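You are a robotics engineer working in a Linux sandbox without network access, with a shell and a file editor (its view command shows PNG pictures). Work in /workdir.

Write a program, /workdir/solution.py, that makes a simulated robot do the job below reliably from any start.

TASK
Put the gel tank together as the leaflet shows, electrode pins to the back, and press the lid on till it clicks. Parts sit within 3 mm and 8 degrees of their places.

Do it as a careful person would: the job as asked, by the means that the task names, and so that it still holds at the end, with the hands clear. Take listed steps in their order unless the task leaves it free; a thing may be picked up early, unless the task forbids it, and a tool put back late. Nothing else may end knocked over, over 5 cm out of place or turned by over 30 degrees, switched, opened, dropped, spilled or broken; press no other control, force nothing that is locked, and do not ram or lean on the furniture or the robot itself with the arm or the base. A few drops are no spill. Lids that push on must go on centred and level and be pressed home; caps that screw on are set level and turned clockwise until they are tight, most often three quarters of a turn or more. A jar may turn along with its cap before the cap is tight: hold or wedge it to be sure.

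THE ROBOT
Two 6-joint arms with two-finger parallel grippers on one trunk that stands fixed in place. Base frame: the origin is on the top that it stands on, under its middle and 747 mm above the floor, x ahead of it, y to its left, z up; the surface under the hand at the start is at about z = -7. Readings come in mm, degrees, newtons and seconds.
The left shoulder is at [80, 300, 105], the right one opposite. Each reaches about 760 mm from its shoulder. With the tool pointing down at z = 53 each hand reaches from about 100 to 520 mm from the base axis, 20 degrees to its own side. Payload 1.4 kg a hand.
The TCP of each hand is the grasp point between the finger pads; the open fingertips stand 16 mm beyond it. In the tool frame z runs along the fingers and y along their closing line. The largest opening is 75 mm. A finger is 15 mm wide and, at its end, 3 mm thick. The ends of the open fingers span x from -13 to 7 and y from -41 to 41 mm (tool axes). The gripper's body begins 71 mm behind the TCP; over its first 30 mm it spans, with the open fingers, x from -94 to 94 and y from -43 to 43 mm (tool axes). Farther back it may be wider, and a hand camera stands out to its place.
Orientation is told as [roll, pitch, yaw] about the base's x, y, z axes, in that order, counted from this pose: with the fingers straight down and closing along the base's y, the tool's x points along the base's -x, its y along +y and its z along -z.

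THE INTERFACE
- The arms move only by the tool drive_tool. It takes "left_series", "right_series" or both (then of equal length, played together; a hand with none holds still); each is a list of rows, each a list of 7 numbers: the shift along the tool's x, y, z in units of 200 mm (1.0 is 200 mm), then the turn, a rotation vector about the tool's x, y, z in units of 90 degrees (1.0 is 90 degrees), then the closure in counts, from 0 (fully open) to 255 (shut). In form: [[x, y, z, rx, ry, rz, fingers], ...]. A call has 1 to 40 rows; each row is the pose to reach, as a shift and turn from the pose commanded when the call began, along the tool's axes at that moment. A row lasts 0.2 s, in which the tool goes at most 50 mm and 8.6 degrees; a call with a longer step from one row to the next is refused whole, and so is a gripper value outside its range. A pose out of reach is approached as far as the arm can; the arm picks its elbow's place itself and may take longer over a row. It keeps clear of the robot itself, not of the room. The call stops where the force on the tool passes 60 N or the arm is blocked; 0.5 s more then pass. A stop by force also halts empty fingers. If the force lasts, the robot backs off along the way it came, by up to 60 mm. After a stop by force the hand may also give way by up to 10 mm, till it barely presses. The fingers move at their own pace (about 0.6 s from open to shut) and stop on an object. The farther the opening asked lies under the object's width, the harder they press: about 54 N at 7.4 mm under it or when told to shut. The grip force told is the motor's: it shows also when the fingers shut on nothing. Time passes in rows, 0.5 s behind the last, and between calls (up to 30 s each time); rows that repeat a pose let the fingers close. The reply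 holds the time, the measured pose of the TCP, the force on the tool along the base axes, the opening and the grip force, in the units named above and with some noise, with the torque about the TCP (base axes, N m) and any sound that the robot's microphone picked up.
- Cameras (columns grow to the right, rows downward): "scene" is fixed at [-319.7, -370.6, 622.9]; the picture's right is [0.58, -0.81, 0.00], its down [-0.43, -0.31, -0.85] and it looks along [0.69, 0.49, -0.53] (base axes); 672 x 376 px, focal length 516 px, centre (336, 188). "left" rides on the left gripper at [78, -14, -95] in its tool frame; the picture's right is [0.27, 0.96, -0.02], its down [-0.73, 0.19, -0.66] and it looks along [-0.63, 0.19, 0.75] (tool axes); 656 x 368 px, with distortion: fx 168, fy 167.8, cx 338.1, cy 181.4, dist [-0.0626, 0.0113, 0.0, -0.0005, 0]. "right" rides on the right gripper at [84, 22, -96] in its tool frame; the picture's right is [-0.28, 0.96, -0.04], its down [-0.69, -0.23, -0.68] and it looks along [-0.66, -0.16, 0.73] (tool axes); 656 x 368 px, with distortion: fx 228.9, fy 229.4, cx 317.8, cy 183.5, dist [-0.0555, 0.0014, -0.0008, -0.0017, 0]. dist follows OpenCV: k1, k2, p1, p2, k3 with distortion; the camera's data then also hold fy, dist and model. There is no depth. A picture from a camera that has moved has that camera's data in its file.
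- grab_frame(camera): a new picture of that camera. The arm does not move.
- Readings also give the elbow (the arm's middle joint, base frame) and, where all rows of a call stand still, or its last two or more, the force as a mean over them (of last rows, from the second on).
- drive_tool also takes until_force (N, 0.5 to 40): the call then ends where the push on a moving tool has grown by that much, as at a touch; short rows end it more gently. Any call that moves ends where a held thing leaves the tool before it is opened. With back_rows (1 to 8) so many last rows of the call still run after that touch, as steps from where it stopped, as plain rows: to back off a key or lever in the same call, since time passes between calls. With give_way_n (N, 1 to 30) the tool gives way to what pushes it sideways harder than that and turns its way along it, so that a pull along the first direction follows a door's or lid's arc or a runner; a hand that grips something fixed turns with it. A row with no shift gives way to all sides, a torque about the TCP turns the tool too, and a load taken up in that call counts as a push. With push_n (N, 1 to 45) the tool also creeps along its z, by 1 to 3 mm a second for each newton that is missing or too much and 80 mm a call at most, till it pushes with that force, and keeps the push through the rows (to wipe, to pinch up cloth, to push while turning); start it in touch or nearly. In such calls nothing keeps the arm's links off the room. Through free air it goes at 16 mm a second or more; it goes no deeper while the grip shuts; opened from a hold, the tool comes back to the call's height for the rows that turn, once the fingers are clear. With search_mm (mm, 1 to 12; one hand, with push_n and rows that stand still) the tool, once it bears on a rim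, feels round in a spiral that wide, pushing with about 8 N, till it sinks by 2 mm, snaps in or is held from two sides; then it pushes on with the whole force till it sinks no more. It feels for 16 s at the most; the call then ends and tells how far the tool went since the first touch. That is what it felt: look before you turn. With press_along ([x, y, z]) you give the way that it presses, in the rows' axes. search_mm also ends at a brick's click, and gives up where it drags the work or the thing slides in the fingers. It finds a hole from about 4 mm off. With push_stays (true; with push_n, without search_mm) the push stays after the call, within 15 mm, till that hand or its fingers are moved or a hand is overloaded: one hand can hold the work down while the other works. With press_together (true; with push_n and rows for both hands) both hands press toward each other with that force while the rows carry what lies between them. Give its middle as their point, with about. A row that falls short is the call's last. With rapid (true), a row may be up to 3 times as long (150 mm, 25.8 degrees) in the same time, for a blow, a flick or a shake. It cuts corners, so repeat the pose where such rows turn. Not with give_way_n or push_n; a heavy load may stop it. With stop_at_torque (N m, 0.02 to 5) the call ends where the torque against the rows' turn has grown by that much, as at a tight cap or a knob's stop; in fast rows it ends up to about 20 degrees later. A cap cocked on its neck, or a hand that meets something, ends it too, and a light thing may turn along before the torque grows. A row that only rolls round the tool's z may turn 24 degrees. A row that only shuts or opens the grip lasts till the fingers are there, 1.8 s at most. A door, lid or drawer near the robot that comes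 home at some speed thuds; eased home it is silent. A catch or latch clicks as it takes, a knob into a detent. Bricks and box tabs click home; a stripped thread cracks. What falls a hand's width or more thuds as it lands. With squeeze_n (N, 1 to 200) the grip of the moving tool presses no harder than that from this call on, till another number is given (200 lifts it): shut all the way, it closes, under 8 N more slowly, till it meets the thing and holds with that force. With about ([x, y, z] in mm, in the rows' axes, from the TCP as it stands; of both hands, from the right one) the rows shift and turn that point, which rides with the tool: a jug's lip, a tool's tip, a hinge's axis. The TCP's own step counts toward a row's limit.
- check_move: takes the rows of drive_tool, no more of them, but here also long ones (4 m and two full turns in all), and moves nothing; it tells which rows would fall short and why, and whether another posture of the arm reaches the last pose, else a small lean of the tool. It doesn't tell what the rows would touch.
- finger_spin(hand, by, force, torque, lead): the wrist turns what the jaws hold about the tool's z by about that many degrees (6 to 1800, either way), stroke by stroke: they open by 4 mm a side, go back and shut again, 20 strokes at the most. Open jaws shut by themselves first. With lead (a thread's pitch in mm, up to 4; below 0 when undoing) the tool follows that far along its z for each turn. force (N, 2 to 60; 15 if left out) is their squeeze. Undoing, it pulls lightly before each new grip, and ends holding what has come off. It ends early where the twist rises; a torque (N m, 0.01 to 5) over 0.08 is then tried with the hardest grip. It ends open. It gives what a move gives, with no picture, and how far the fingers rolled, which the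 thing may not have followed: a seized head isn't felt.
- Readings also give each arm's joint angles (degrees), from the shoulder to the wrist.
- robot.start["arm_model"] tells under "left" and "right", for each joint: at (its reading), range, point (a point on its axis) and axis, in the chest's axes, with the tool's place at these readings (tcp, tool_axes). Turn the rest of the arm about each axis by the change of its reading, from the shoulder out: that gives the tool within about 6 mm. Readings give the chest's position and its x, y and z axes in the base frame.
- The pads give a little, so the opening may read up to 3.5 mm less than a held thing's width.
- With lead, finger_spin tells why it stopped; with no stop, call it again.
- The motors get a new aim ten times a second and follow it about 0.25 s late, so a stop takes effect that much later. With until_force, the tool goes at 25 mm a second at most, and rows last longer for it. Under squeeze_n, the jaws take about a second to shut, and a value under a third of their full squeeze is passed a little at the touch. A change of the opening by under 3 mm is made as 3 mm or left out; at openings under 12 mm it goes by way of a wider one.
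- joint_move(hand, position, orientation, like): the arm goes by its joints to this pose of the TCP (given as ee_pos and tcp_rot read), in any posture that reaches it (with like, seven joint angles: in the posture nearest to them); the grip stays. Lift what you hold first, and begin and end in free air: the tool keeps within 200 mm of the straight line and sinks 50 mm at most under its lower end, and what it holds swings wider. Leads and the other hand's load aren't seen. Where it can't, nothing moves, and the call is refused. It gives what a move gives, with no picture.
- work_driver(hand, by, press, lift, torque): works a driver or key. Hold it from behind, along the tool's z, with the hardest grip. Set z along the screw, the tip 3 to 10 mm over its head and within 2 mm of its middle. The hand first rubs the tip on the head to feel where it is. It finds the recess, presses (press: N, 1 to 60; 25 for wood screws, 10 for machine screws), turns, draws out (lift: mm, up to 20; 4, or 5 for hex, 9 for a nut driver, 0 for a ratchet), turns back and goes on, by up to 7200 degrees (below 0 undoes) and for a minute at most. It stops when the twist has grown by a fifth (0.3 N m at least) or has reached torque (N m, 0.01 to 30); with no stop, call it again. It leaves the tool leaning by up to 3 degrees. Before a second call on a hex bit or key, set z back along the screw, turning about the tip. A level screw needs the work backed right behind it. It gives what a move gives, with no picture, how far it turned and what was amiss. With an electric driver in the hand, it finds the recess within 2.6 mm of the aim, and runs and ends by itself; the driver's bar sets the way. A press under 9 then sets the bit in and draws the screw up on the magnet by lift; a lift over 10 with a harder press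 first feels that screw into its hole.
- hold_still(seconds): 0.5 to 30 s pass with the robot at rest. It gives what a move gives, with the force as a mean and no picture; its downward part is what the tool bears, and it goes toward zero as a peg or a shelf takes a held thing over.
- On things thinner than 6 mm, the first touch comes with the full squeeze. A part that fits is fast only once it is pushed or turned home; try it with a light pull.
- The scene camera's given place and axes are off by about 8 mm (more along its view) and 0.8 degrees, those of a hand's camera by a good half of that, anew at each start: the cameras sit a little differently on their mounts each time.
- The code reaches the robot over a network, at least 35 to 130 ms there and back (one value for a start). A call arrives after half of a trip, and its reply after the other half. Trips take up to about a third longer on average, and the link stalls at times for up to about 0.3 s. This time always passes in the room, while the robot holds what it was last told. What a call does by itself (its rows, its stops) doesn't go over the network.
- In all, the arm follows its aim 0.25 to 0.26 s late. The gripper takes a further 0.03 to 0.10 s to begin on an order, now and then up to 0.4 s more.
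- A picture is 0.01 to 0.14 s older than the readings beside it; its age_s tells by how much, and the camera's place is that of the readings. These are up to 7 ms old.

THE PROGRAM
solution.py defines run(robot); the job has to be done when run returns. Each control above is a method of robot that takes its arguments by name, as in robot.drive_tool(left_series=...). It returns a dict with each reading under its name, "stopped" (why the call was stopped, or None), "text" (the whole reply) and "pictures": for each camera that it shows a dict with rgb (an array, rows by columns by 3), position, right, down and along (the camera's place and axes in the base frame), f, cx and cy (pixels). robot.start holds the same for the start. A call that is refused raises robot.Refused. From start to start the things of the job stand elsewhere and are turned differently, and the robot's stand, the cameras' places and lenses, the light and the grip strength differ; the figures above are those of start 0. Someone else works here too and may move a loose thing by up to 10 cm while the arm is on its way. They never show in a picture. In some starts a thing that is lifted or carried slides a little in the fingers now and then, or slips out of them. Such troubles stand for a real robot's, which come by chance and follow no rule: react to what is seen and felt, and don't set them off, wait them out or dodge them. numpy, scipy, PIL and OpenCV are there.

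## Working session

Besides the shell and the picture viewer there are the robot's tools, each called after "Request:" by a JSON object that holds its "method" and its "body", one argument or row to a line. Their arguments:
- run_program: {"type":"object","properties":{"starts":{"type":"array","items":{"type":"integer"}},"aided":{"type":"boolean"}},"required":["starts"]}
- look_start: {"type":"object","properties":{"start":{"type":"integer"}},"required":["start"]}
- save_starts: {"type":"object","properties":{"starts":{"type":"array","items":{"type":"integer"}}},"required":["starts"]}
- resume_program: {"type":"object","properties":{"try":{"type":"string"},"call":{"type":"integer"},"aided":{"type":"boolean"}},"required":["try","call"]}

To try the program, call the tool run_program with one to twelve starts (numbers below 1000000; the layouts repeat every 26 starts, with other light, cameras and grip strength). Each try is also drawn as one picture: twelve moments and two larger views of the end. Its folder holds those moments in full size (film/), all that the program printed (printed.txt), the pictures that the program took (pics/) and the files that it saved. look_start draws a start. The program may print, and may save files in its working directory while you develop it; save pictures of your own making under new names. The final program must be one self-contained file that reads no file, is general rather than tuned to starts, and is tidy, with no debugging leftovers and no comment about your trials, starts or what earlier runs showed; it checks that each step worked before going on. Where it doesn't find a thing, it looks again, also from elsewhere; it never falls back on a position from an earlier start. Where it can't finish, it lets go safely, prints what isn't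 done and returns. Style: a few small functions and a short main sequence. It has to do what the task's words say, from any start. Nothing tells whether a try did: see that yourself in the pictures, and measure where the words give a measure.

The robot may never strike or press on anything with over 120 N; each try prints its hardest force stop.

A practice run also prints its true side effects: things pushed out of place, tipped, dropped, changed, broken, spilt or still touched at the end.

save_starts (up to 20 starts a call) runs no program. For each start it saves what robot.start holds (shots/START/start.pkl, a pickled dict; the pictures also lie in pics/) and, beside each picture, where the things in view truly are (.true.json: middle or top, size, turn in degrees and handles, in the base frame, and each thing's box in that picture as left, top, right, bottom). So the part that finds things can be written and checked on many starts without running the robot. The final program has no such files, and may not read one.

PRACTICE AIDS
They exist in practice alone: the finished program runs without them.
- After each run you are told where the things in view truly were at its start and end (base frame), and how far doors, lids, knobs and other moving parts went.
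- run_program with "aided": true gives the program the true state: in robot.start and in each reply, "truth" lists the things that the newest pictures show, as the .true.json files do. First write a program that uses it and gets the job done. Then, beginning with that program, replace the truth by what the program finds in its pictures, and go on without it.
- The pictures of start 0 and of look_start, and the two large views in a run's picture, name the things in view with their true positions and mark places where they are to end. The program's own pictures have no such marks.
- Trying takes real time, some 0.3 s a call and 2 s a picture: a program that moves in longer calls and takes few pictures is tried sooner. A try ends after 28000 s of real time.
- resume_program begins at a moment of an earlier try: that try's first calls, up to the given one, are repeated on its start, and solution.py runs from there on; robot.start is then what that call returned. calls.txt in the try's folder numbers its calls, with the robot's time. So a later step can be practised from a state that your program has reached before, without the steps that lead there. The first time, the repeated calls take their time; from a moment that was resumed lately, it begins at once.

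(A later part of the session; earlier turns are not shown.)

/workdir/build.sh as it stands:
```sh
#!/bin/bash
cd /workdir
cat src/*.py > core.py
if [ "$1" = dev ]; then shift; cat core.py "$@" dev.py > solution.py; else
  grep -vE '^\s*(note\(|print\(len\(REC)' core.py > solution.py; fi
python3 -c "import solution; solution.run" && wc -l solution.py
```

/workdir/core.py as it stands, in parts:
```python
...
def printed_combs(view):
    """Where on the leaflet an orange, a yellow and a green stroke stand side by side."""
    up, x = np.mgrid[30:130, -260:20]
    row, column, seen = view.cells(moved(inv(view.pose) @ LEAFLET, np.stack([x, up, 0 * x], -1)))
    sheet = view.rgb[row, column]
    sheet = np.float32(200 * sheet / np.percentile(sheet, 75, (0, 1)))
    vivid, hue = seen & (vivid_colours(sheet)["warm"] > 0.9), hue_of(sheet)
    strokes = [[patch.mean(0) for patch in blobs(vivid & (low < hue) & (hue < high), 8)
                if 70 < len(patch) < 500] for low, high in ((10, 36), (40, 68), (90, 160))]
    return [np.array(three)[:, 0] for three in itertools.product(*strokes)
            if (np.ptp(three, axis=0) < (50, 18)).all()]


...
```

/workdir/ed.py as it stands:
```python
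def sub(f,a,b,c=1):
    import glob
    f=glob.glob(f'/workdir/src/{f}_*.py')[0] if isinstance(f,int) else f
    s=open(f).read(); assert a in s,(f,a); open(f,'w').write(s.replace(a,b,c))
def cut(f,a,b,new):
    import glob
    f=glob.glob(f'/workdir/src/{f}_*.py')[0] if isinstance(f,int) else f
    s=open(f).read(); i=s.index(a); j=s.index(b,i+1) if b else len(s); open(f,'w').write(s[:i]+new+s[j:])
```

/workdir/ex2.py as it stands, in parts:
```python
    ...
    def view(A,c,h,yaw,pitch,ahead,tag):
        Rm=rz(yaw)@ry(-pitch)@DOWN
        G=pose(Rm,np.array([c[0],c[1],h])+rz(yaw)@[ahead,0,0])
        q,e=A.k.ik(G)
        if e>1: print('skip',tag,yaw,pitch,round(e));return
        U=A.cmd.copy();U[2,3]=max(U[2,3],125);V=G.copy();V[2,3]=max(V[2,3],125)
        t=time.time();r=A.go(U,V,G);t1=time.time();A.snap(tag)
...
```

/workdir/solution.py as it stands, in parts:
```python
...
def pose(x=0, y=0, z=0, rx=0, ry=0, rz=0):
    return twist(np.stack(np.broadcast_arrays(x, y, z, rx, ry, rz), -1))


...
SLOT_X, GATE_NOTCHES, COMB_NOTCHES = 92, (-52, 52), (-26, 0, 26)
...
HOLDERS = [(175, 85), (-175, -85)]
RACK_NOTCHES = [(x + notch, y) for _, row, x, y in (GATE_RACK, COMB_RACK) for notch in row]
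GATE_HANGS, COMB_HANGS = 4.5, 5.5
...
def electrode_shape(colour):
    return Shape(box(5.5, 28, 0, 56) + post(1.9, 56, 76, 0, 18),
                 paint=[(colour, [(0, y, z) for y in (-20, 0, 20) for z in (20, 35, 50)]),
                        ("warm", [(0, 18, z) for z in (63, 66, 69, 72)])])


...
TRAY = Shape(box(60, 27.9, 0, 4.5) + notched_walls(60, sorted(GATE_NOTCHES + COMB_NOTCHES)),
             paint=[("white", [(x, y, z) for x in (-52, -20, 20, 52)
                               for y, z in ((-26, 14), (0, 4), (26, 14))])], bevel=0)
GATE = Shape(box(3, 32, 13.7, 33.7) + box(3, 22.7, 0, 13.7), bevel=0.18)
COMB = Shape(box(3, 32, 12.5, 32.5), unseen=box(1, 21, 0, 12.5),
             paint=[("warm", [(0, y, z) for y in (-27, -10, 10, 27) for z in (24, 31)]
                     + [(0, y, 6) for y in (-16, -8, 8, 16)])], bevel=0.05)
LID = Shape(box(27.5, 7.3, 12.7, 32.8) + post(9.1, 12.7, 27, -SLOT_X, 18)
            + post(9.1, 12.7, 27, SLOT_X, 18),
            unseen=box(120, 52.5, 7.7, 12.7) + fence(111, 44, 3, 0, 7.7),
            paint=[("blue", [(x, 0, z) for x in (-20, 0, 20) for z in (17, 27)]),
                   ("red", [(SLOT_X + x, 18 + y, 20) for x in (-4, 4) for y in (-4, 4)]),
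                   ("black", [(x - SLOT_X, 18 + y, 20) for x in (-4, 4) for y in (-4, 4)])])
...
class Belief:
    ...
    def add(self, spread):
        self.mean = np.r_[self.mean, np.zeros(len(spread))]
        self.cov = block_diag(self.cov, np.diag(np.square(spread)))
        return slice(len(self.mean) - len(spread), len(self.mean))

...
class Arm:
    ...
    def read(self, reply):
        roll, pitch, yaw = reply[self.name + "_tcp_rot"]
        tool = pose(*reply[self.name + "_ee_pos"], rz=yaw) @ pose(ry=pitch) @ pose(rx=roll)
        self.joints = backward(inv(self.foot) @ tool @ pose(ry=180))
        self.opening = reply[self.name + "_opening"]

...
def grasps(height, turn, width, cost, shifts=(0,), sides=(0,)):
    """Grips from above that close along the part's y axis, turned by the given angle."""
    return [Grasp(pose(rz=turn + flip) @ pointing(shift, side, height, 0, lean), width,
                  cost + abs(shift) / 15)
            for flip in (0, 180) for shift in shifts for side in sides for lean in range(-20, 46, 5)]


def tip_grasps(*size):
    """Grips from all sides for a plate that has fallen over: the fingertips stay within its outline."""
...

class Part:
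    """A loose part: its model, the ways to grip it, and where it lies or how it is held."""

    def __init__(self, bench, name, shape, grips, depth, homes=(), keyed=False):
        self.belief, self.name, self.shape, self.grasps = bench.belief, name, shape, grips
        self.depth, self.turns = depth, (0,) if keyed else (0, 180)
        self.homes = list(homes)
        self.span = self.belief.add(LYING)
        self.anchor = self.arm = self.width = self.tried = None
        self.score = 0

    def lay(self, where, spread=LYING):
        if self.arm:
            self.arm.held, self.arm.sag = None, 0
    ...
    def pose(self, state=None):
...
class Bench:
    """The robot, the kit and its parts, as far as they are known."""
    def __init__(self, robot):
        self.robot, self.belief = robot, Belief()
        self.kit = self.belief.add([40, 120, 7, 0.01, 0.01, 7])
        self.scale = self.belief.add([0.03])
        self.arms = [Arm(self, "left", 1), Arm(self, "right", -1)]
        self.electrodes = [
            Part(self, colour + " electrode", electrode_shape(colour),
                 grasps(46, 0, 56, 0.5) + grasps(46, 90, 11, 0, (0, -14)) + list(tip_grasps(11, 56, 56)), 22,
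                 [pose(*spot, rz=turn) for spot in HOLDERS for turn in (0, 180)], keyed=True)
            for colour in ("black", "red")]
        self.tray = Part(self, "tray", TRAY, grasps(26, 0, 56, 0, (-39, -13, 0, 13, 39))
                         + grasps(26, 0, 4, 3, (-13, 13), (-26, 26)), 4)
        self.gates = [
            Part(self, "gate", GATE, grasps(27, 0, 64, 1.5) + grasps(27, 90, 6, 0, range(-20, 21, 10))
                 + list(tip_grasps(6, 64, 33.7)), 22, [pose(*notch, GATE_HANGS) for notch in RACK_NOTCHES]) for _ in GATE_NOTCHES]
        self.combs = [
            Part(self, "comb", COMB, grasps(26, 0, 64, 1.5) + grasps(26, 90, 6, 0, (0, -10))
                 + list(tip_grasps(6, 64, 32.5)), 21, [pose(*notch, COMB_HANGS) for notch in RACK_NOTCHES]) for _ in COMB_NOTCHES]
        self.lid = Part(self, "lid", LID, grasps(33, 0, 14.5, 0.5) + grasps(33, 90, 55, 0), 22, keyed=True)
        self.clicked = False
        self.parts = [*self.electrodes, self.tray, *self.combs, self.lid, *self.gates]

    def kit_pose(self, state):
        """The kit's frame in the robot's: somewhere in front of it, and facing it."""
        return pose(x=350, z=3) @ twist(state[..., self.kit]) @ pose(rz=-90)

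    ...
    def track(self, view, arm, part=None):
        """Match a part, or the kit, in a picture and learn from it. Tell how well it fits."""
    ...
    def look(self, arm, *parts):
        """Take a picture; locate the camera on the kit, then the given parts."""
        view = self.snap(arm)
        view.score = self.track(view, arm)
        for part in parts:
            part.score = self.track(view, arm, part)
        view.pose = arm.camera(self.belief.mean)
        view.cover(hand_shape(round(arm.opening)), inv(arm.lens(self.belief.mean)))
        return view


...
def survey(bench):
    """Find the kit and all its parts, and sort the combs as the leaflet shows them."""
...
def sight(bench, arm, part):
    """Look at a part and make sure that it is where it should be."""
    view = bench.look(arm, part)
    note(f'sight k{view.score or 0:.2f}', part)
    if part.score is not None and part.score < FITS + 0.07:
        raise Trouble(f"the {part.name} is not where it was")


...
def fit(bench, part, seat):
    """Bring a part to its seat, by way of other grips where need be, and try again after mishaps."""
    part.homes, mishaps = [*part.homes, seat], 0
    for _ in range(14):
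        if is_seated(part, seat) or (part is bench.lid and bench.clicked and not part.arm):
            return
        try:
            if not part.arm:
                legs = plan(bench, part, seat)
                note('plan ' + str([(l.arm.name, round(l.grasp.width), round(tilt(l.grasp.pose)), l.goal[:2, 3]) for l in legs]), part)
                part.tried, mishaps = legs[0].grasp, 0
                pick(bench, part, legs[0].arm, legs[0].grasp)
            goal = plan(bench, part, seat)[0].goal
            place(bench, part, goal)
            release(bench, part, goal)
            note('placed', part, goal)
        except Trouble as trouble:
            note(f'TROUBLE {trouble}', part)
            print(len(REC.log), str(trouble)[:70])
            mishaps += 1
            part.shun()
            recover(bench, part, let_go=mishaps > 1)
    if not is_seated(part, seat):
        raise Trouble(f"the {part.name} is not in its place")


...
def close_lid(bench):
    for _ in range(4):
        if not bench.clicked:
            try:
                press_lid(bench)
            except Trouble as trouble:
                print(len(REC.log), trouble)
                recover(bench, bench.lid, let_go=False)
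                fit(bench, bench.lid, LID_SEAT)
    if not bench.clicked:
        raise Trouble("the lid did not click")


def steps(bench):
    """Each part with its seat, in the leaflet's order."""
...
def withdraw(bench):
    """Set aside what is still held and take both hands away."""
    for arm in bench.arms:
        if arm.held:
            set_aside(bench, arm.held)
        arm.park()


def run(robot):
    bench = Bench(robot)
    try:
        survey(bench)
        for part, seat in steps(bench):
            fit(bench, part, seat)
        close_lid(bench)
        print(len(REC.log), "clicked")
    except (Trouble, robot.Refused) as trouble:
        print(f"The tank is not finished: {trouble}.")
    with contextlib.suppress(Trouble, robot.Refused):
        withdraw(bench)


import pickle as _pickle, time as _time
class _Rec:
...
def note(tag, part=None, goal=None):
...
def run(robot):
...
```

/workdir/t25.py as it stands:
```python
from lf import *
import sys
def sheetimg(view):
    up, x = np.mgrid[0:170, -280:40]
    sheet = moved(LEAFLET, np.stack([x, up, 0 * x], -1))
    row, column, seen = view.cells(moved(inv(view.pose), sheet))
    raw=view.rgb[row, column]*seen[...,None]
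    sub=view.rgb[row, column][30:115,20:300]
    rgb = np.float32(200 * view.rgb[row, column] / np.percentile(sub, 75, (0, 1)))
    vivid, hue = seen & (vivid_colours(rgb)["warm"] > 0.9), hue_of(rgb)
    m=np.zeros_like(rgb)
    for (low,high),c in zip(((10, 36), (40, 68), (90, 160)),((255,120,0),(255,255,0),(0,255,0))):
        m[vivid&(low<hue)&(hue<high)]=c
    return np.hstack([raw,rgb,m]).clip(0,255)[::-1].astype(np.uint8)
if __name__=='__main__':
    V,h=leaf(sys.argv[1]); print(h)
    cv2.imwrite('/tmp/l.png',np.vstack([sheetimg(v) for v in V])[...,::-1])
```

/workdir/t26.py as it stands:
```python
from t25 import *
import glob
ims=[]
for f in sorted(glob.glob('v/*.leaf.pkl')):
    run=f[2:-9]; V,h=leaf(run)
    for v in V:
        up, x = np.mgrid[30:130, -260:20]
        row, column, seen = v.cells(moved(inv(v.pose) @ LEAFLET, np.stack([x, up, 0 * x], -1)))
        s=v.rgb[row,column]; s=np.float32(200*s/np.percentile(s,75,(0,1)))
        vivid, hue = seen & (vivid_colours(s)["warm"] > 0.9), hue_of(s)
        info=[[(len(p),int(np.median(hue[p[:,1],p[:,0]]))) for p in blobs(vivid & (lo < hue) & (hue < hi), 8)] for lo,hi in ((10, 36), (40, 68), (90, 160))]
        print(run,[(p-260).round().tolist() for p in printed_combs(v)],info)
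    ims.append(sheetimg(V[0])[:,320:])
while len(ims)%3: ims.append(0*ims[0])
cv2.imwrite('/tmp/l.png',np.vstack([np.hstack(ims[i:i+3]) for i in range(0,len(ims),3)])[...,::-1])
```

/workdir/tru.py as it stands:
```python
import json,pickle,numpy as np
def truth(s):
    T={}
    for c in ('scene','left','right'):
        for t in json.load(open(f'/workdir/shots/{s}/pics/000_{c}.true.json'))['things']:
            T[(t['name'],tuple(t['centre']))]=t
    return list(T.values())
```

View /tmp/l.png

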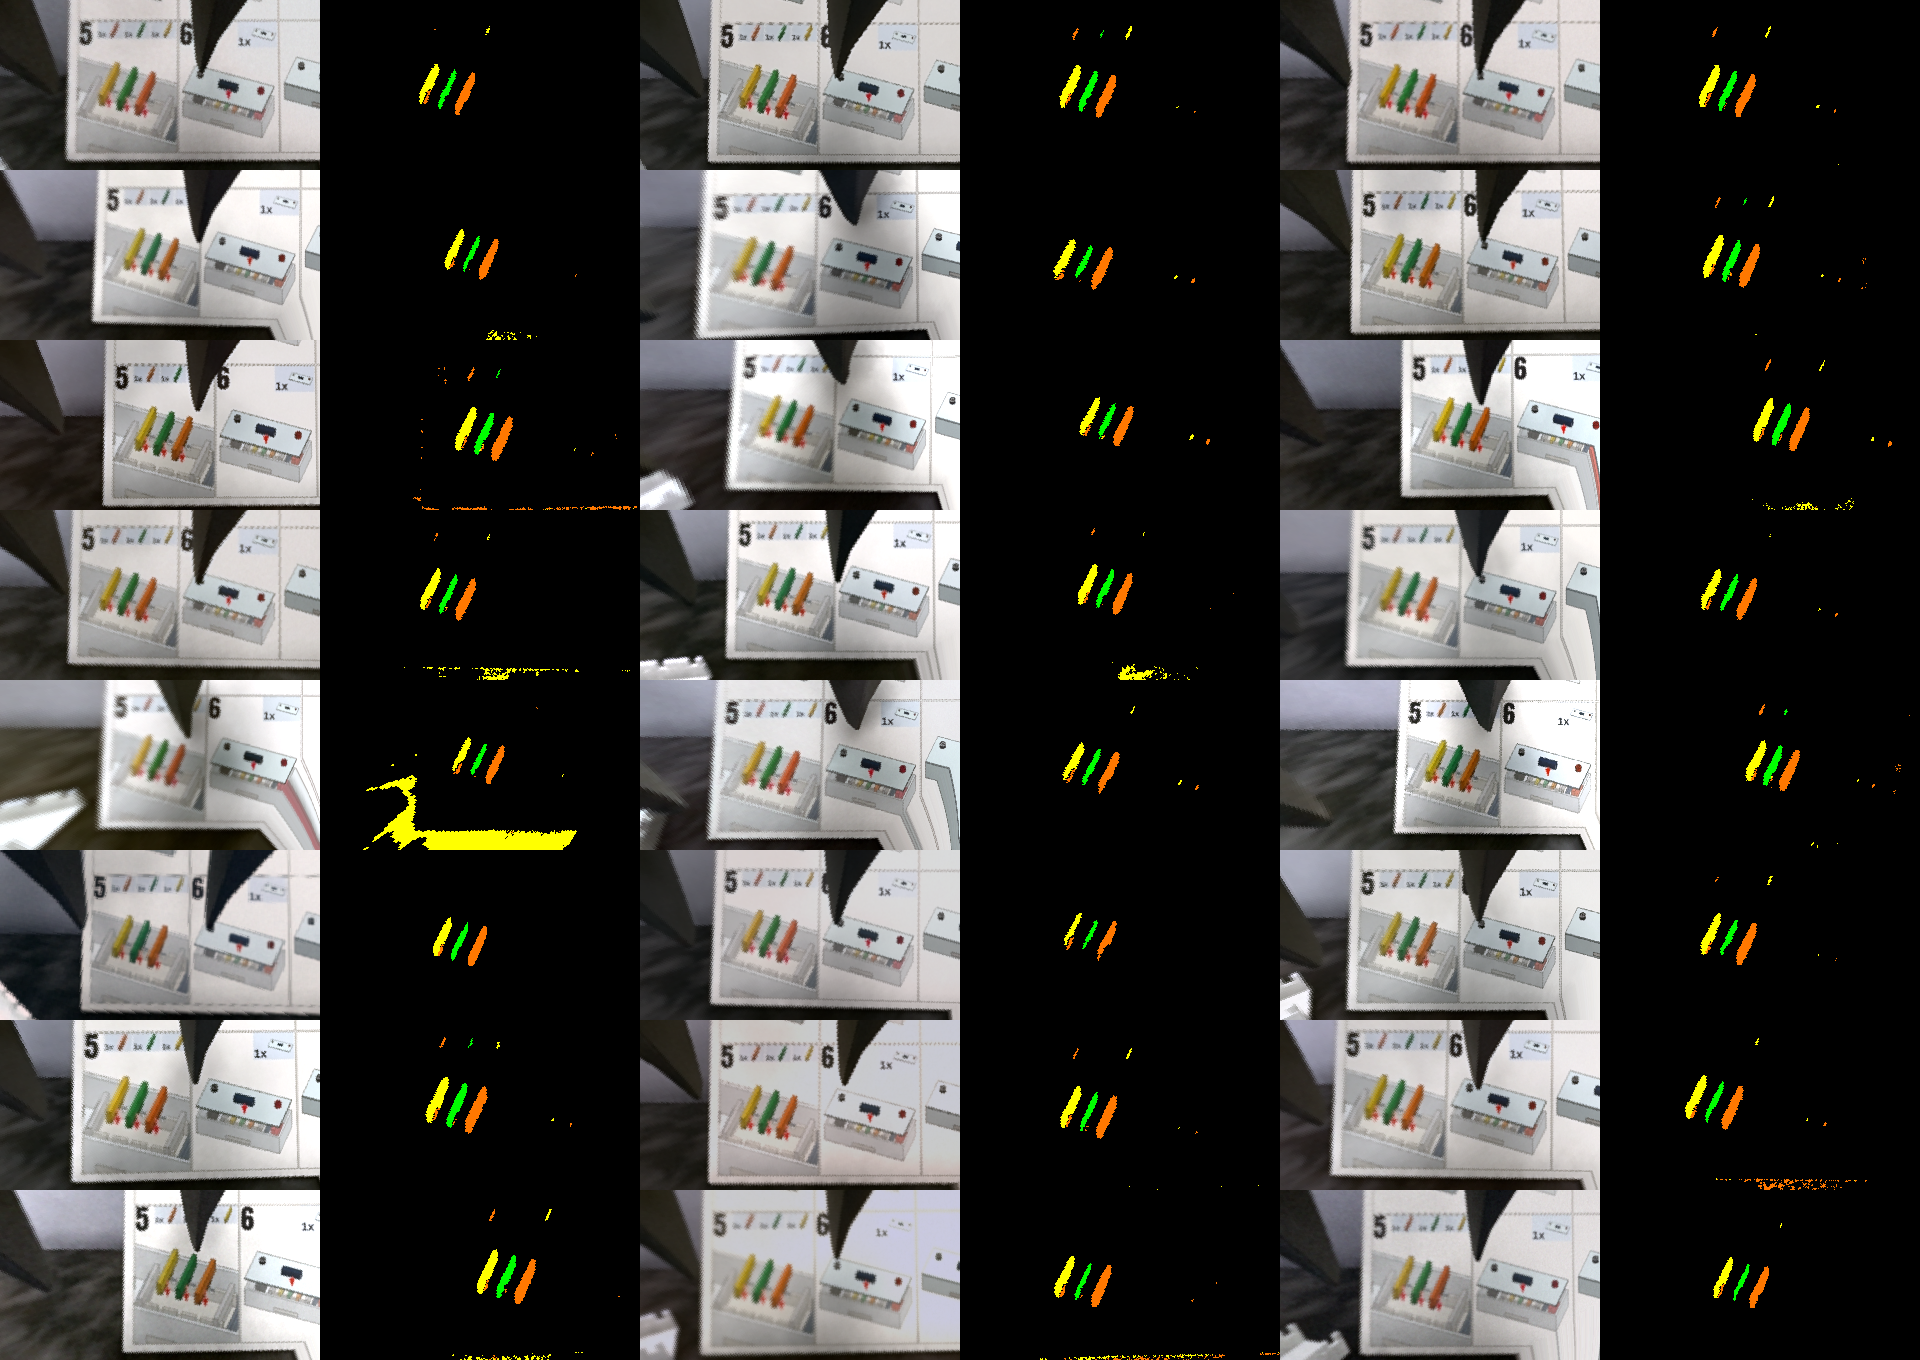

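```bash
cd /workdir && python3 - <<'E'
from ed import *
sub(5,'if 70 < len(patch) < 500] for low, high in ((10, 36), (40, 68), (90, 160))]','if 70 < len(patch) < 700] for low, high in ((0, 34), (36, 70), (85, 165))]')
E
./build.sh dev; python3 t26.py | cut -c1-50 | awk '{print $1,$2,$3,$4}' | column -c 200; grep -h sighting runs/019_*/notes.txt | sed 's/\[.*//' | awk '{k=$3; n=NF; print k, $(n-2), $n}' | sort -k1,1 -k3,3n | awk '{a[$1]=a[$1]" "$3"("$2")"} END{for(k in a) print k, substr(a[k],1,400)}'; cat nt.sh sm.sh
```

```text
1472 solution.py
red  -1.9(0.58) -1.9(0.58) -0.9(0.57) -0.9(0.61) -0.9(0.69) -0.9(0.70) -0.8(0.63) -0.7(0.64) -0.7(0.64) -0.7(0.68) -0.6(0.59) -0.5(0.67) -0.5(0.67) -0.5(0.68) -0.5(0.72) -0.4(0.68) -0.4(0.68) -0.4(0.71) -0.3(0.68) -0.3(0.69) -0.3(0.69) -0.3(0.69) -0.2(0.65) -0.2(0.68) -0.2(0.70) -0.1(0.67) -0.1(0.69) -0.0(0.71) 0.6(0.65)
lid  -4.0(0.66) -3.2(0.74) -2.8(0.68) -2.7(0.77) -2.7(0.82) -2.6(0.73) -2.6(0.78) -2.6(0.82) -2.4(0.77) -2.3(0.76) -1.9(0.68) -1.7(0.76) -1.6(0.78) -1.4(0.75) -1.2(0.78) -0.9(0.79) -0.8(0.74) -0.8(0.75) -0.7(0.75) -0.6(0.72)
gate  -1.5(0.58) -1.4(0.50) -1.3(0.46) -1.3(0.53) -1.3(0.57) -1.3(0.58) -1.2(0.47) -1.2(0.63) -1.2(0.67) -1.1(0.46) -1.1(0.48) -1.1(0.49) -1.1(0.66) -1.0(0.59) -1.0(0.60) -1.0(0.65) -0.9(0.53) -0.9(0.56) -0.9(0.66) -0.8(0.63) -0.8(0.65) -0.8(0.66) -0.8(0.68) -0.8(0.68) -0.7(0.52) -0.7(0.59) -0.7(0.63) -0.7(0.63) -0.7(0.64) -0.7(0.65) -0.7(0.65) -0.7(0.65) -0.7(0.68) -0.7(0.69) -0.7(0.70) -0.6(0.57) -0.
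comb  -3.0(0.58) -2.7(0.46) -2.1(0.46) -2.1(0.50) -1.5(0.59) -1.5(0.70) -1.3(0.59) -1.3(0.71) -1.2(0.68) -1.1(0.49) -1.1(0.52) -1.1(0.68) -1.1(0.69) -1.0(0.67) -1.0(0.70) -1.0(0.77) -0.9(0.60) -0.9(0.63) -0.9(0.65) -0.9(0.67) -0.9(0.78) -0.8(0.66) -0.8(0.66) -0.8(0.66) -0.8(0.67) -0.7(0.62) -0.7(0.66) -0.7(0.66) -0.7(0.67) -0.7(0.72) -0.6(0.52) -0.6(0.62) -0.6(0.70) -0.6(0.71) -0.6(0.72) -0.6(0.72) -0.
black  -1.1(0.65) -0.9(0.66) -0.8(0.57) -0.8(0.64) -0.8(0.66) -0.7(0.62) -0.6(0.68) -0.6(0.70) -0.5(0.70) -0.4(0.58) -0.4(0.61) -0.3(0.62) -0.3(0.62) -0.3(0.64) -0.3(0.71) -0.2(0.58) -0.2(0.60) -0.2(0.62) -0.2(0.68) -0.1(0.59)
tray  -4.6(0.52) -4.3(0.55) -4.2(0.57) -2.2(0.53) -2.2(0.53) -1.1(0.60) -0.8(0.51) -0.7(0.66) -0.7(0.66) -0.6(0.59) -0.6(0.60) -0.5(0.61) -0.4(0.61) -0.3(0.64) -0.2(0.55) -0.1(0.70) -0.0(0.46) -0.0(0.65) 0.1(0.49) 0.1(0.62) 0.2(0.69) 0.4(0.61) 0.4(0.70) 0.5(0.69) 0.5(0.69) 0.6(0.61) 0.7(0.69) 0.7(0.69) 0.7(0.70)
#!/bin/bash
awk -v a=$2 -v b=$3 '$1+0>=a && $1+0<=b && $1 ~ /^[0-9]+$/' runs/$1/notes.txt | sed -E 's/(red|black) electrode/\1/; s/ +/ /g; s/\[ /[/g; s/array//g; s/np.float64//g; s/0{6,}1//g' | cut -c1-${4:-170}
#!/bin/bash
# summary of a run number
for d in runs/$1_*; do echo "== ${d#runs/} $(tail -n +1 $d/printed.txt | grep -v '^real' | tr '\n' ';' | cut -c1-${2:-300})"; done; python3 hs.py $1bash: column: command not found
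```

```bash
cd /workdir && python3 t26.py | cut -c1-42 | paste - - - -; grep -H -A0 -E "sighting gate|refound gate" runs/018_*/notes.txt | sed -E 's/runs.018_start//; s/.notes.txt//; s/ +/ /g' | awk '$2>80' | cut -c1-110 | head -70
```

```text
016_start30 [[-135.0, -171.0, -153.0]] [[(	016_start33 [[-134.0, -170.0, -152.0]] [[(	016_start35 [[-135.0, -171.0, -153.0]] [[(	016_start39 [[-112.0, -146.0, -128.0]] [[(
016_start40 [[-139.0, -176.0, -156.0]] [[(	016_start41 [[-131.0, -167.0, -149.0]] [[(	016_start44 [[-99.0, -135.0, -116.0]] [[(4	016_start47 [[-117.0, -151.0, -133.0]] [[(
016_start53 [[-81.0, -117.0, -99.0]] [[(37	016_start60 [[-135.0, -170.0, -152.0]] [[(	016_start71 [[-118.0, -153.0, -135.0]] [[(	016_start77 [[-134.0, -169.0, -151.0]] [[(
019_start52 [[-105.0, -138.0, -122.0]] [[(	019_start52 [[-117.0, -151.0, -134.0]] [[(	019_start52 [[-126.0, -161.0, -143.0]] [[(	019_start52 [[-106.0, -139.0, -123.0]] [[(
019_start52 [[-118.0, -153.0, -135.0]] [[(	019_start52 [[-130.0, -162.0, -145.0]] [[(	019_start52 [] [[(211, 17), (41, 30)], [(1	019_start52 [[-115.0, -149.0, -132.0]] [[(
019_start52 [[-127.0, -161.0, -145.0]] [[(	019_start54 [[-131.0, -167.0, -149.0]] [[(	019_start55 [[-91.0, -125.0, -108.0]] [[(3	019_start57 [[-123.0, -158.0, -141.0]] [[(
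019_start58 [[-133.0, -168.0, -150.0]] [[(	019_start62 [[-134.0, -170.0, -151.0]] [[(	019_start63 [[-124.0, -163.0, -144.0]] [[(	019_start64 [[-134.0, -170.0, -151.0]] [[(
019_start68 [[-148.0, -185.0, -166.0]] [[(	019_start69 [[-75.0, -113.0, -94.0]] [[(40	019_start72 [[-139.0, -176.0, -158.0]] [[(	019_start74 [[-121.0, -157.0, -139.0]] [[(
15:416 sighting gate 0.46 room 3.7 [ 32.4 13.6 40.1 21.1 -38.3 82.5]
15:416 sighting gate 0.53 room -0.4 [149.3 -81.4 20.7 -58.9 -0.1 0.2]
15:416 refound gate sc 0.74 at [149.3 -81.4 20.7 -58.9 -0.1 0.2] op 75.0 F [ 0.3 0.5 -0.8]
15:554 sighting gate 0.62 room -2.3 [ -7.6 -49.6 5.7 13.7 -13.7 89.3]
15:554 sighting gate 0.61 room -3.2 [-31.2 -49.5 5.1 12.8 -14.6 89.2]
15:554 sighting gate 0.63 room -2.5 [ 20.0 -49.8 5.8 13.1 -13.8 89.4]
15:554 sighting gate 0.58 room -2.8 [-40.0 -49.1 5.2 13.9 -14.4 89.3]
15:554 sighting gate 0.61 room -2.4 [ 10.0 -49.7 5.7 13.4 -13.8 89.4]
15:554 sighting gate 0.58 room -3.8 [-52.4 -49.3 4.8 12.4 -15.4 89.3]
15:554 sighting gate 0.58 room -2.5 [-63.0 -48.8 6.1 14.7 -13.3 89.5]
15:554 refound gate sc 0.55 at [-52.4 -49.3 4.8 12.4 -15.4 89.3] op 74.7 F [-2.3 -0.5 -0.2]
15:566 sighting gate 0.56 room -3.6 [ -4.8 -65.2 -2.9 -10.1 9.9 89.5]
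15:566 sighting gate 0.55 room -3.6 [ 1.5 -64.8 -2.9 -9.8 9.1 89.4]
15:566 sighting gate 0.52 room -4.0 [-16.3 -65.2 -3.3 -11.0 9.2 89.7]
15:566 sighting gate 0.57 room -3.8 [ -4.6 -63.6 -3.2 -7.9 7.5 89.7]
15:566 sighting gate 0.57 room -4.0 [ 14.4 -65.1 -3.0 -9.2 10.4 89.5]
15:566 refound gate sc 0.55 at [ -4.6 -63.6 -3.2 -7.9 7.5 89.7] op 74.7 F [-3.4 -1.8 -3.1]
15:596 sighting gate 0.48 room -1.8 [-12.7 23.9 33.6 20.2 -23.1 87.1]
15:596 refound gate sc 0.57 at [-12.7 23.9 33.6 20.2 -23.1 87.1] op 74.7 F [1.0 0.3 1.1]
15:618 sighting gate 0.48 room -0.4 [ 45.6 46.6 67.6 35.7 -32.0 84.8]
15:618 refound gate sc 0.63 at [ 45.6 46.6 67.6 35.7 -32.0 84.8] op 75.0 F [2.6 0.7 1.0]
15:640 sighting gate 0.48 room -3.9 [ -2.6 -63.7 -6.3 -20.3 18.7 88.4]
15:640 refound gate sc 0.52 at [ -2.6 -63.7 -6.3 -20.3 18.7 88.4] op 75.0 F [2.2 0.4 1.4]
15:663 sighting gate 0.45 room 0.9 [ 4.2 -20.2 73.2 70.9 -70.1 68.1]
15:663 sighting gate 0.45 room -4.6 [ 87.2 -18.6 9.5 67.8 -69.8 70.1]
15:663 sighting gate 0.46 room 0.4 [ 3.2 -53.4 71.8 -66.2 67.7 71.5]
15:663 refound gate sc 0.36 at [ 87.2 -18.6 9.5 67.8 -69.8 70.1] op 75.0 F [ 0.5 -0.5 -1.0]
15:675 sighting gate 0.49 room -2.1 [ 7.0 29.5 25.6 25.3 -25.1 87.4]
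15:675 sighting gate 0.47 room -2.3 [ -2.9 28.1 28.1 27.4 -23.4 88.4]
15:675 sighting gate 0.58 room -2.5 [ 2.4 -50.4 12.6 9.2 -8.3 89.9]
15:675 sighting gate 0.61 room -2.5 [ 17.8 -50.2 12.1 8.7 -8.8 89.9]
15:675 refound gate sc 0.36 at [ 7.0 29.5 25.6 25.3 -25.1 87.4] op 75.0 F [1.1 0.8 0.5]
15:687 sighting gate 0.59 room -8.4 [ 14.0 -32.1 14.0 13.8 -15.4 89.3]
15:687 sighting gate 0.56 room -2.5 [ 6.7 -38.8 29.1 13.0 -13.5 89.4]
15:687 sighting gate 0.56 room -2.4 [ 15.1 -38.5 29.0 12.3 -14.8 89.2]
15:687 sighting gate 0.57 room -2.4 [-19.5 -37.0 30.2 16.5 -15.2 89.2]
15:687 sighting gate 0.61 room -8.5 [-32.8 -33.9 12.9 11.3 -14.1 89.6]
15:687 sighting gate 0.56 room 0.5 [ -0.7 -37.3 44.6 12.2 -12.1 89.5]
15:687 sighting gate 0.51 room -2.8 [-84.3 15.1 19.4 0.8 43.8 -0.1]
15:687 refound gate sc 0.36 at [ 6.7 -38.8 29.1 13.0 -13.5 89.4] op 75.0 F [2.0 0.2 1.2]
15:715 sighting gate 0.49 room -2.5 [ -4.5 -49.0 7.6 16.0 -11.3 90.3]
15:715 sighting gate 0.46 room 1.9 [ -0.6 -26.8 73.3 67.6 -70.0 70.0]
15:715 refound gate sc 0.27 at [ -0.6 -26.8 73.3 67.6 -70.0 70.0] op 75.0 F [ 0.2 -1.1 -0.2]
18:504 sighting gate 0.64 room -2.1 [125.4 -63.1 0.1 49.2 -24.9 119.8]
18:504 sighting gate 0.59 room -3.6 [133.3 -75.0 -7.2 18.7 -8.1 126.3]
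18:504 sighting gate 0.61 room -1.9 [124.9 -63.1 0.4 50.4 -24.4 119.3]
18:504 sighting gate 0.45 room -1.5 [136.3 -81.9 14.2 15.6 -13.6 125.2]
18:504 refound gate sc 0.69 at [125.4 -63.1 0.1 49.2 -24.9 119.8] op 75.0 F [ 0.2 -0.5 -0.2]
20:292 sighting gate 0.55 room -2.1 [151.7 -60.7 4.8 -0.7 8.8 0.3]
20:292 sighting gate 0.58 room -3.0 [150.1 -61.7 5.0 -1.9 11.5 0.6]
20:292 sighting gate 0.50 room -2.6 [139.6 -60.3 7.7 46.9 0.6 173.6]
20:292 sighting gate 0.45 room -2.6 [174.9 -52.2 7.5 -0.5 -31.1 0.7]
20:292 sighting gate 0.50 room -2.5 [139.5 -61.6 7.2 -2.3 30.0 0.4]
20:292 sighting gate 0.58 room -2.9 [ 149.8 -61.8 5.2 -19.0 -2.9 -178.5]
20:292 sighting gate 0.47 room -2.9 [ 149.8 -50.9 4.9 -18.4 -4.4 -178.5]
20:292 sighting gate 0.60 room -2.9 [150.3 -60.6 5.1 -0.5 11.2 0.3]
20:292 sighting gate 0.46 room -2.6 [175.6 -62.0 7.7 -2.9 -32.6 2.1]
20:292 sighting gate 0.52 room -3.0 [150.0 -51.4 5.0 -0.0 11.5 0.2]
20:292 sighting gate 0.51 room -2.7 [139.5 -61.5 10.5 -1.5 32.1 0.2]
20:292 sighting gate 0.51 room -2.9 [ 138.3 -60.7 8.2 -50.4 -2.1 -172.7]
20:292 sighting gate 0.50 room -2.8 [137.7 -56.9 6.9 50.7 -6.7 171.6]
20:292 sighting gate 0.58 room -2.5 [ 150.8 -60.9 5.0 -16.2 -1.4 -179.1]
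20:292 sighting gate 0.46 room -3.0 [165.3 -61.2 5.3 -1.1 -14.3 0.4]
20:292 refound gate sc 0.65 at [150.3 -60.6 5.1 -0.5 11.2 0.3] op 74.6 F [-1.9 -0.4 -1.0]
21:271 sighting gate 0.58 room 0.1 [156.5 -59.3 11.5 12.4 0.7 -0.0]
21:271 sighting gate 0.65 room 0.2 [156.5 -58.3 11.8 13.9 0.8 -0.1]
21:271 sighting gate 0.67 room 0.3 [156.7 -58.3 11.8 0.6 -21.8 178.5]
21:271 sighting gate 0.50 room -2.5 [ 140.7 -59.3 13.3 -42.7 17.6 -170.5]
21:271 sighting gate 0.48 room -2.6 [140.7 -59.5 11.0 12.1 27.6 3.3]
21:271 sighting gate 0.50 room -2.1 [ 152.1 -60.3 11.6 -12.6 21.3 -177.5]
```

```bash
cd /workdir && python3 - <<'E'
from ed import *
sub(7,'''            print(len(REC.log), str(trouble)[:70])
''','''            print(f"Trying again: {trouble}.")
''')
sub(7,'''                print(len(REC.log), trouble)
''','''                print(f"Trying again: {trouble}.")
''')
cut(7,'def run(robot)',None,'''def run(robot):
    bench = Bench(robot)
    undone = [part.name for part in bench.parts] + ["pressing the lid on"]
    try:
        survey(bench)
        for part, seat in steps(bench):
            fit(bench, part, seat)
            undone.remove(part.name)
        close_lid(bench)
        print("The tank is together and the lid has clicked.")
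    except (Trouble, robot.Refused) as trouble:
        print(f"Stopped: {trouble}. Not done: {', '.join(undone)}.")
    with contextlib.suppress(Trouble, robot.Refused):
        withdraw(bench)
''')
sub(4,'''        view.score = self.track(view, arm)
''','''        self.track(view, arm)
''')
sub(7,'''    view = bench.look(arm, part)
    note(f'sight k{view.score or 0:.2f}', part)
''','''    bench.look(arm, part)
    note(f'sight', part)
''')
cut(4,'        self.electrodes = [','    def kit_pose','''        self.electrodes = [Part(self.belief, colour + " electrode", electrode_shape(colour),
                                ELECTRODE_GRASPS, 22, in_holders, keyed=True)
                           for colour in ("black", "red")]
        self.tray = Part(self.belief, "tray", TRAY, TRAY_GRASPS, 4)
        self.gates = [Part(self.belief, "gate", GATE, GATE_GRASPS, 22, in_racks(GATE_HANGS))
                      for _ in GATE_NOTCHES]
        self.combs = [Part(self.belief, "comb", COMB, COMB_GRASPS, 21, in_racks(COMB_HANGS))
                      for _ in COMB_NOTCHES]
        self.lid = Part(self.belief, "lid", LID, LID_GRASPS, 22, keyed=True)
        self.parts = [*self.electrodes, self.tray, *self.gates, *self.combs, self.lid]
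        self.clicked = False

''')
sub(4,'22, in_holders, keyed=True)','22, IN_HOLDERS, keyed=True)')
sub(4,'''class Part:
    """A loose part: its model, the ways to grip it, and where it lies or how it is held."""

    def __init__(self, bench, name, shape, grips, depth, homes=(), keyed=False):
        self.belief, self.name, self.shape, self.grasps = bench.belief, name, shape, grips
''','''def in_racks(height):
    return [pose(*notch, height) for notch in RACK_NOTCHES]


IN_HOLDERS = [pose(*spot, rz=turn) for spot in HOLDERS for turn in (0, 180)]
ELECTRODE_GRASPS = [*grasps(46, 0, 56, 0.5), *grasps(46, 90, 11, 0, (0, -14)), *tip_grasps(11, 56, 56)]
TRAY_GRASPS = [*grasps(26, 0, 56, 0, (-39, -13, 0, 13, 39)), *grasps(26, 0, 4, 3, (-13, 13), (-26, 26))]
GATE_GRASPS = [*grasps(27, 0, 64, 1.5), *grasps(27, 90, 6, 0, range(-20, 21, 10)),
               *tip_grasps(6, 64, 33.7)]
COMB_GRASPS = [*grasps(26, 0, 64, 1.5), *grasps(26, 90, 6, 0, (0, -10)), *tip_grasps(6, 64, 32.5)]
LID_GRASPS = [*grasps(33, 0, 14.5, 0.5), *grasps(33, 90, 55, 0)]


class Part:
    """A loose part: its model, the ways to grip it, and where it lies or how it is held. It sinks
    into its seat by the depth; homes are its likely poses; a keyed part fits one way round only."""

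    def __init__(self, belief, name, shape, grips, depth, homes=(), keyed=False):
        self.belief, self.name, self.shape, self.grasps = belief, name, shape, grips
''')
E
./build.sh; awk 'length>105 {print FILENAME":"FNR": "length}' src/*.py; awk 'length>100' solution.py | wc -l; python3 -m pyflakes solution.py; python3 - <<'E'
import ast,re,collections
s=open('/workdir/solution.py').read(); t=ast.parse(s)
c=collections.Counter(re.findall(r'[A-Za-z_]\w*',s))
names=set()
for n in ast.walk(t):
    if isinstance(n,(ast.FunctionDef,ast.ClassDef)): names.add(n.name)
    if isinstance(n,ast.Name) and isinstance(n.ctx,ast.Store): names.add(n.id)
    if isinstance(n,ast.Attribute) and isinstance(n.ctx,ast.Store): names.add(n.attr)
    if isinstance(n,ast.arg): names.add(n.arg)
print([n for n in names if c[n]<2])
for f in ast.walk(t):
    if isinstance(f,ast.FunctionDef):
        st={n.id for n in ast.walk(f) if isinstance(n,ast.Name) and isinstance(n.ctx,ast.Store)}|{a.arg for a in f.args.args}
        ld={n.id for n in ast.walk(f) if isinstance(n,ast.Name) and isinstance(n.ctx,ast.Load)}
        if st-ld-{'_'}: print(f.name,st-ld)
        if f.end_lineno-f.lineno>21: print('long',f.name,f.end_lineno-f.lineno+1)
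E
```

```text
1438 solution.py
src/4_bench.py:27: 108
src/4_bench.py:73: 106
src/5_find.py:42: 106
src/5_find.py:149: 107
src/5_find.py:178: 110
src/5_find.py:204: 111
src/6_plan.py:26: 110
src/6_plan.py:66: 112
src/6_plan.py:78: 110
src/7_act.py:161: 135
src/7_act.py:186: 107
34
['run']
long find_kit 27
long plan 43
long track 24
python3.13: No module named pyflakes
```

```bash
cd /workdir && awk 'length>100 && $0 !~ /^ *note\(/ {print substr(FILENAME,5,1)":"FNR":"$0}' src/*.py; cat ed.py t2.py
```

```text
1:139:        for a, b, k in (first[i], first[j], -2), (second[i], second[j], -1), (first[j], second[j], j):
2:70:        """For twelve directions, how much more unexplained edge is near each pixel than round about."""
2:84:        board = moved(inv(self.pose), np.stack(grid(range(-320, 321, 10), range(-140, 141, 10), 0), 1))
2:88:        white = np.maximum(ramp(red, 1.1, 1.5), ramp(red / blue, 1.04, 1.14) * ramp(red, 0.55, 0.85))
2:165:    """For each paint of a shape, the share of its points that show it; a half where none is seen."""
2:230:            self.mean = prior + gain @ (found.pull + found.weight @ (slope @ (self.mean - prior) - miss))
3:105:        rows = [row for ends in zip([self.command, *commands], commands) for row in between(*ends, step)]
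3:114:            self.bench.clicked |= any(sound in str(reply.get("heard")) for sound in ("snap", "click"))
3:168:        across = [self.rise(self.tool(joints=joints))[-1] for joints in np.linspace(first, last, count)]
3:184:        joints = np.linspace(self.solve(self.aim()), self.solve(goal), 6)[np.minimum(range(1, 14), 5)]
3:185:        tremble = np.outer(np.linspace(1, 0, 13) * np.resize(BOTH, 13), FRICTION * [4, 4, -4, 4, 4, 4])
4:16:            for flip in (0, 180) for shift in shifts for side in sides for lean in range(-20, 46, 5)]
4:20:    """Grips from all sides for a plate that has fallen over: the fingertips stay within its outline."""
4:22:    for frame, lean, flip, spare in itertools.product(frames, range(0, 360, 15), (0, 180), (1, 2.5)):
4:27:            yield Grasp(tool @ pose(z=min(depth, 8 - 3 * spare) - FINGERTIP), closing @ size, 8 + 2 * spare)
4:35:ELECTRODE_GRASPS = [*grasps(46, 0, 56, 0.5), *grasps(46, 90, 11, 0, (0, -14)), *tip_grasps(11, 56, 56)]
4:36:TRAY_GRASPS = [*grasps(26, 0, 56, 0, (-39, -13, 0, 13, 39)), *grasps(26, 0, 4, 3, (-13, 13), (-26, 26))]
4:73:            self.grasps = [grasp._replace(cost=grasp.cost + 4 * (apart(grasp.pose, self.tried.pose) < 20))
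5:42:        guesses[:, :3, 3] = slot[:3, 3] + sight * ((cameras[:, 2, 3] - slot[2, 3]) / sight[:, 2])[:, None]
5:44:        for placed in climb(slots[np.argsort(-score(slots))[:16]], score, [3, 3, 4, 2, 2, 2], 8)[:3]:
5:57:    """Look down from high up, before anything is known, to calibrate the camera and find the kit."""
5:74:    usable = (arm.slack(tools) > 2) & (moved(tools, hand.skin[::9])[..., 2].min(1) > SAFE_HEIGHT + 5)
5:102:    total, seen = np.sum([edge_score(view, shape, inv(view.pose) @ poses, count) for view in views], 0)
5:134:        cv2.fillConvexPoly(heights, cv2.convexHull(np.int32(solid[:, :2] - corner)), solid[:, 2].max())
5:147:        under = heights[np.int32(300 + y[:, None] + skin[:, 1]), np.int32(300 + x[:, None] + skin[:, 0])]
5:149:        tries = pose(*middle) @ np.vstack([pose(x, y, low), pose(x, y, high)[abs(high - low) > 3]]) @ lying
5:204:    colours = np.vstack([view.rgb[row[seen], column[seen]] for view, (row, column, seen) in zip(views, cells)])
6:19:    """How wide the jaws may stand round a part without touching anything else; None if not at all."""
6:26:    return next((opening for opening, margin in zip(openings, (4, 3, least)) if room(opening) > margin), None)
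6:30:    """Places where a part can wait for another grip: upright, or on the side that it has fallen on."""
6:66:        return (part.arm and not spot) or jaw_opening(bench, part, spots[spot] @ grasp.pose, grasp.width, least)
6:71:            ahead.append(np.minimum(ahead[-1], (costs + (costs + ahead[-1][:, None]).min(0)).min(1)))
6:78:            there, grip = np.unravel_index((costs[here] + costs + ahead.pop()[:, None]).argmin(), costs.shape)
7:153:    """Bring a part to its seat, by way of other grips where need be, and try again after mishaps."""
def sub(f,a,b,c=1):
    import glob
    f=glob.glob(f'/workdir/src/{f}_*.py')[0] if isinstance(f,int) else f
    s=open(f).read(); assert a in s,(f,a); open(f,'w').write(s.replace(a,b,c))
def cut(f,a,b,new):
    import glob
    f=glob.glob(f'/workdir/src/{f}_*.py')[0] if isinstance(f,int) else f
    s=open(f).read(); i=s.index(a); j=s.index(b,i+1) if b else len(s); open(f,'w').write(s[:i]+new+s[j:])
import sys,time
from rp import *
from tru import truth
class R: pass
def fake(s,err=0):
    r=R(); r.start=pickle.load(open(f'shots/{s}/start.pkl','rb')); b=Bench(r)
    K,sc,T=kit_truth(truth(s))
    if err: b.belief.mean=np.random.default_rng(s+err).multivariate_normal(b.belief.mean,b.belief.cov*0.7)
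    b.belief.mean[b.kit]=untwist(inv(pose(x=350,z=3))@K@pose(rz=90)); b.belief.mean[b.scale]=sc-0.97
    g=iter(b.gates)
    for n,x,y,z,yaw,t in T:
        p=b.electrodes['red' in n] if 'electrode' in n else b.tray if 'tray' in n else b.lid if 'lid' in n else next(g) if 'gate' in n else b.combs['ygo'.index(n[0])]
        p.lay(pose(x,y,z,rz=yaw))
    return b,K
def desc(l,at):
    g=l.grasp; t=l.goal@g.pose; t0=at@g.pose
    return f"{l.arm.name[0]}w{g.width:.0f}L{tilt(g.pose):.0f}s{l.arm.slack(pose(z=25)@t0):.0f}/{l.arm.slack(pose(z=25)@t):.0f}"
if __name__=='__main__':
  for s in range(int(sys.argv[1]),int(sys.argv[2])):
    b,K=fake(s,int(sys.argv[3])); out=[]; t=time.time()
    jobs=[(b.electrodes[0],pose(-92,0,9)),(b.electrodes[1],pose(92,0,9)),(b.tray,pose(0,0,26))]+[(g,pose(x,0,30.3)) for g,x in zip(b.gates,GATE_NOTCHES)]+[(g,pose(x,0,31.5)) for g,x in zip(b.combs,COMB_NOTCHES)]+[(b.lid,pose(0,0,60.3))]
    for p,seat in jobs:
        try:
            if p.anchor is None: out.append('-'); p.lay(seat); continue
            L=plan(b,p,seat); at=[p.pose()]+[l.goal for l in L]; out.append('+'.join(desc(l,a) for l,a in zip(L,at)))
        except Trouble as e: out.append('NONE')
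        p.lay(seat)
    print(s,K[:2,3],' '.join(out),'t%.0f'%(time.time()-t),flush=True)
```

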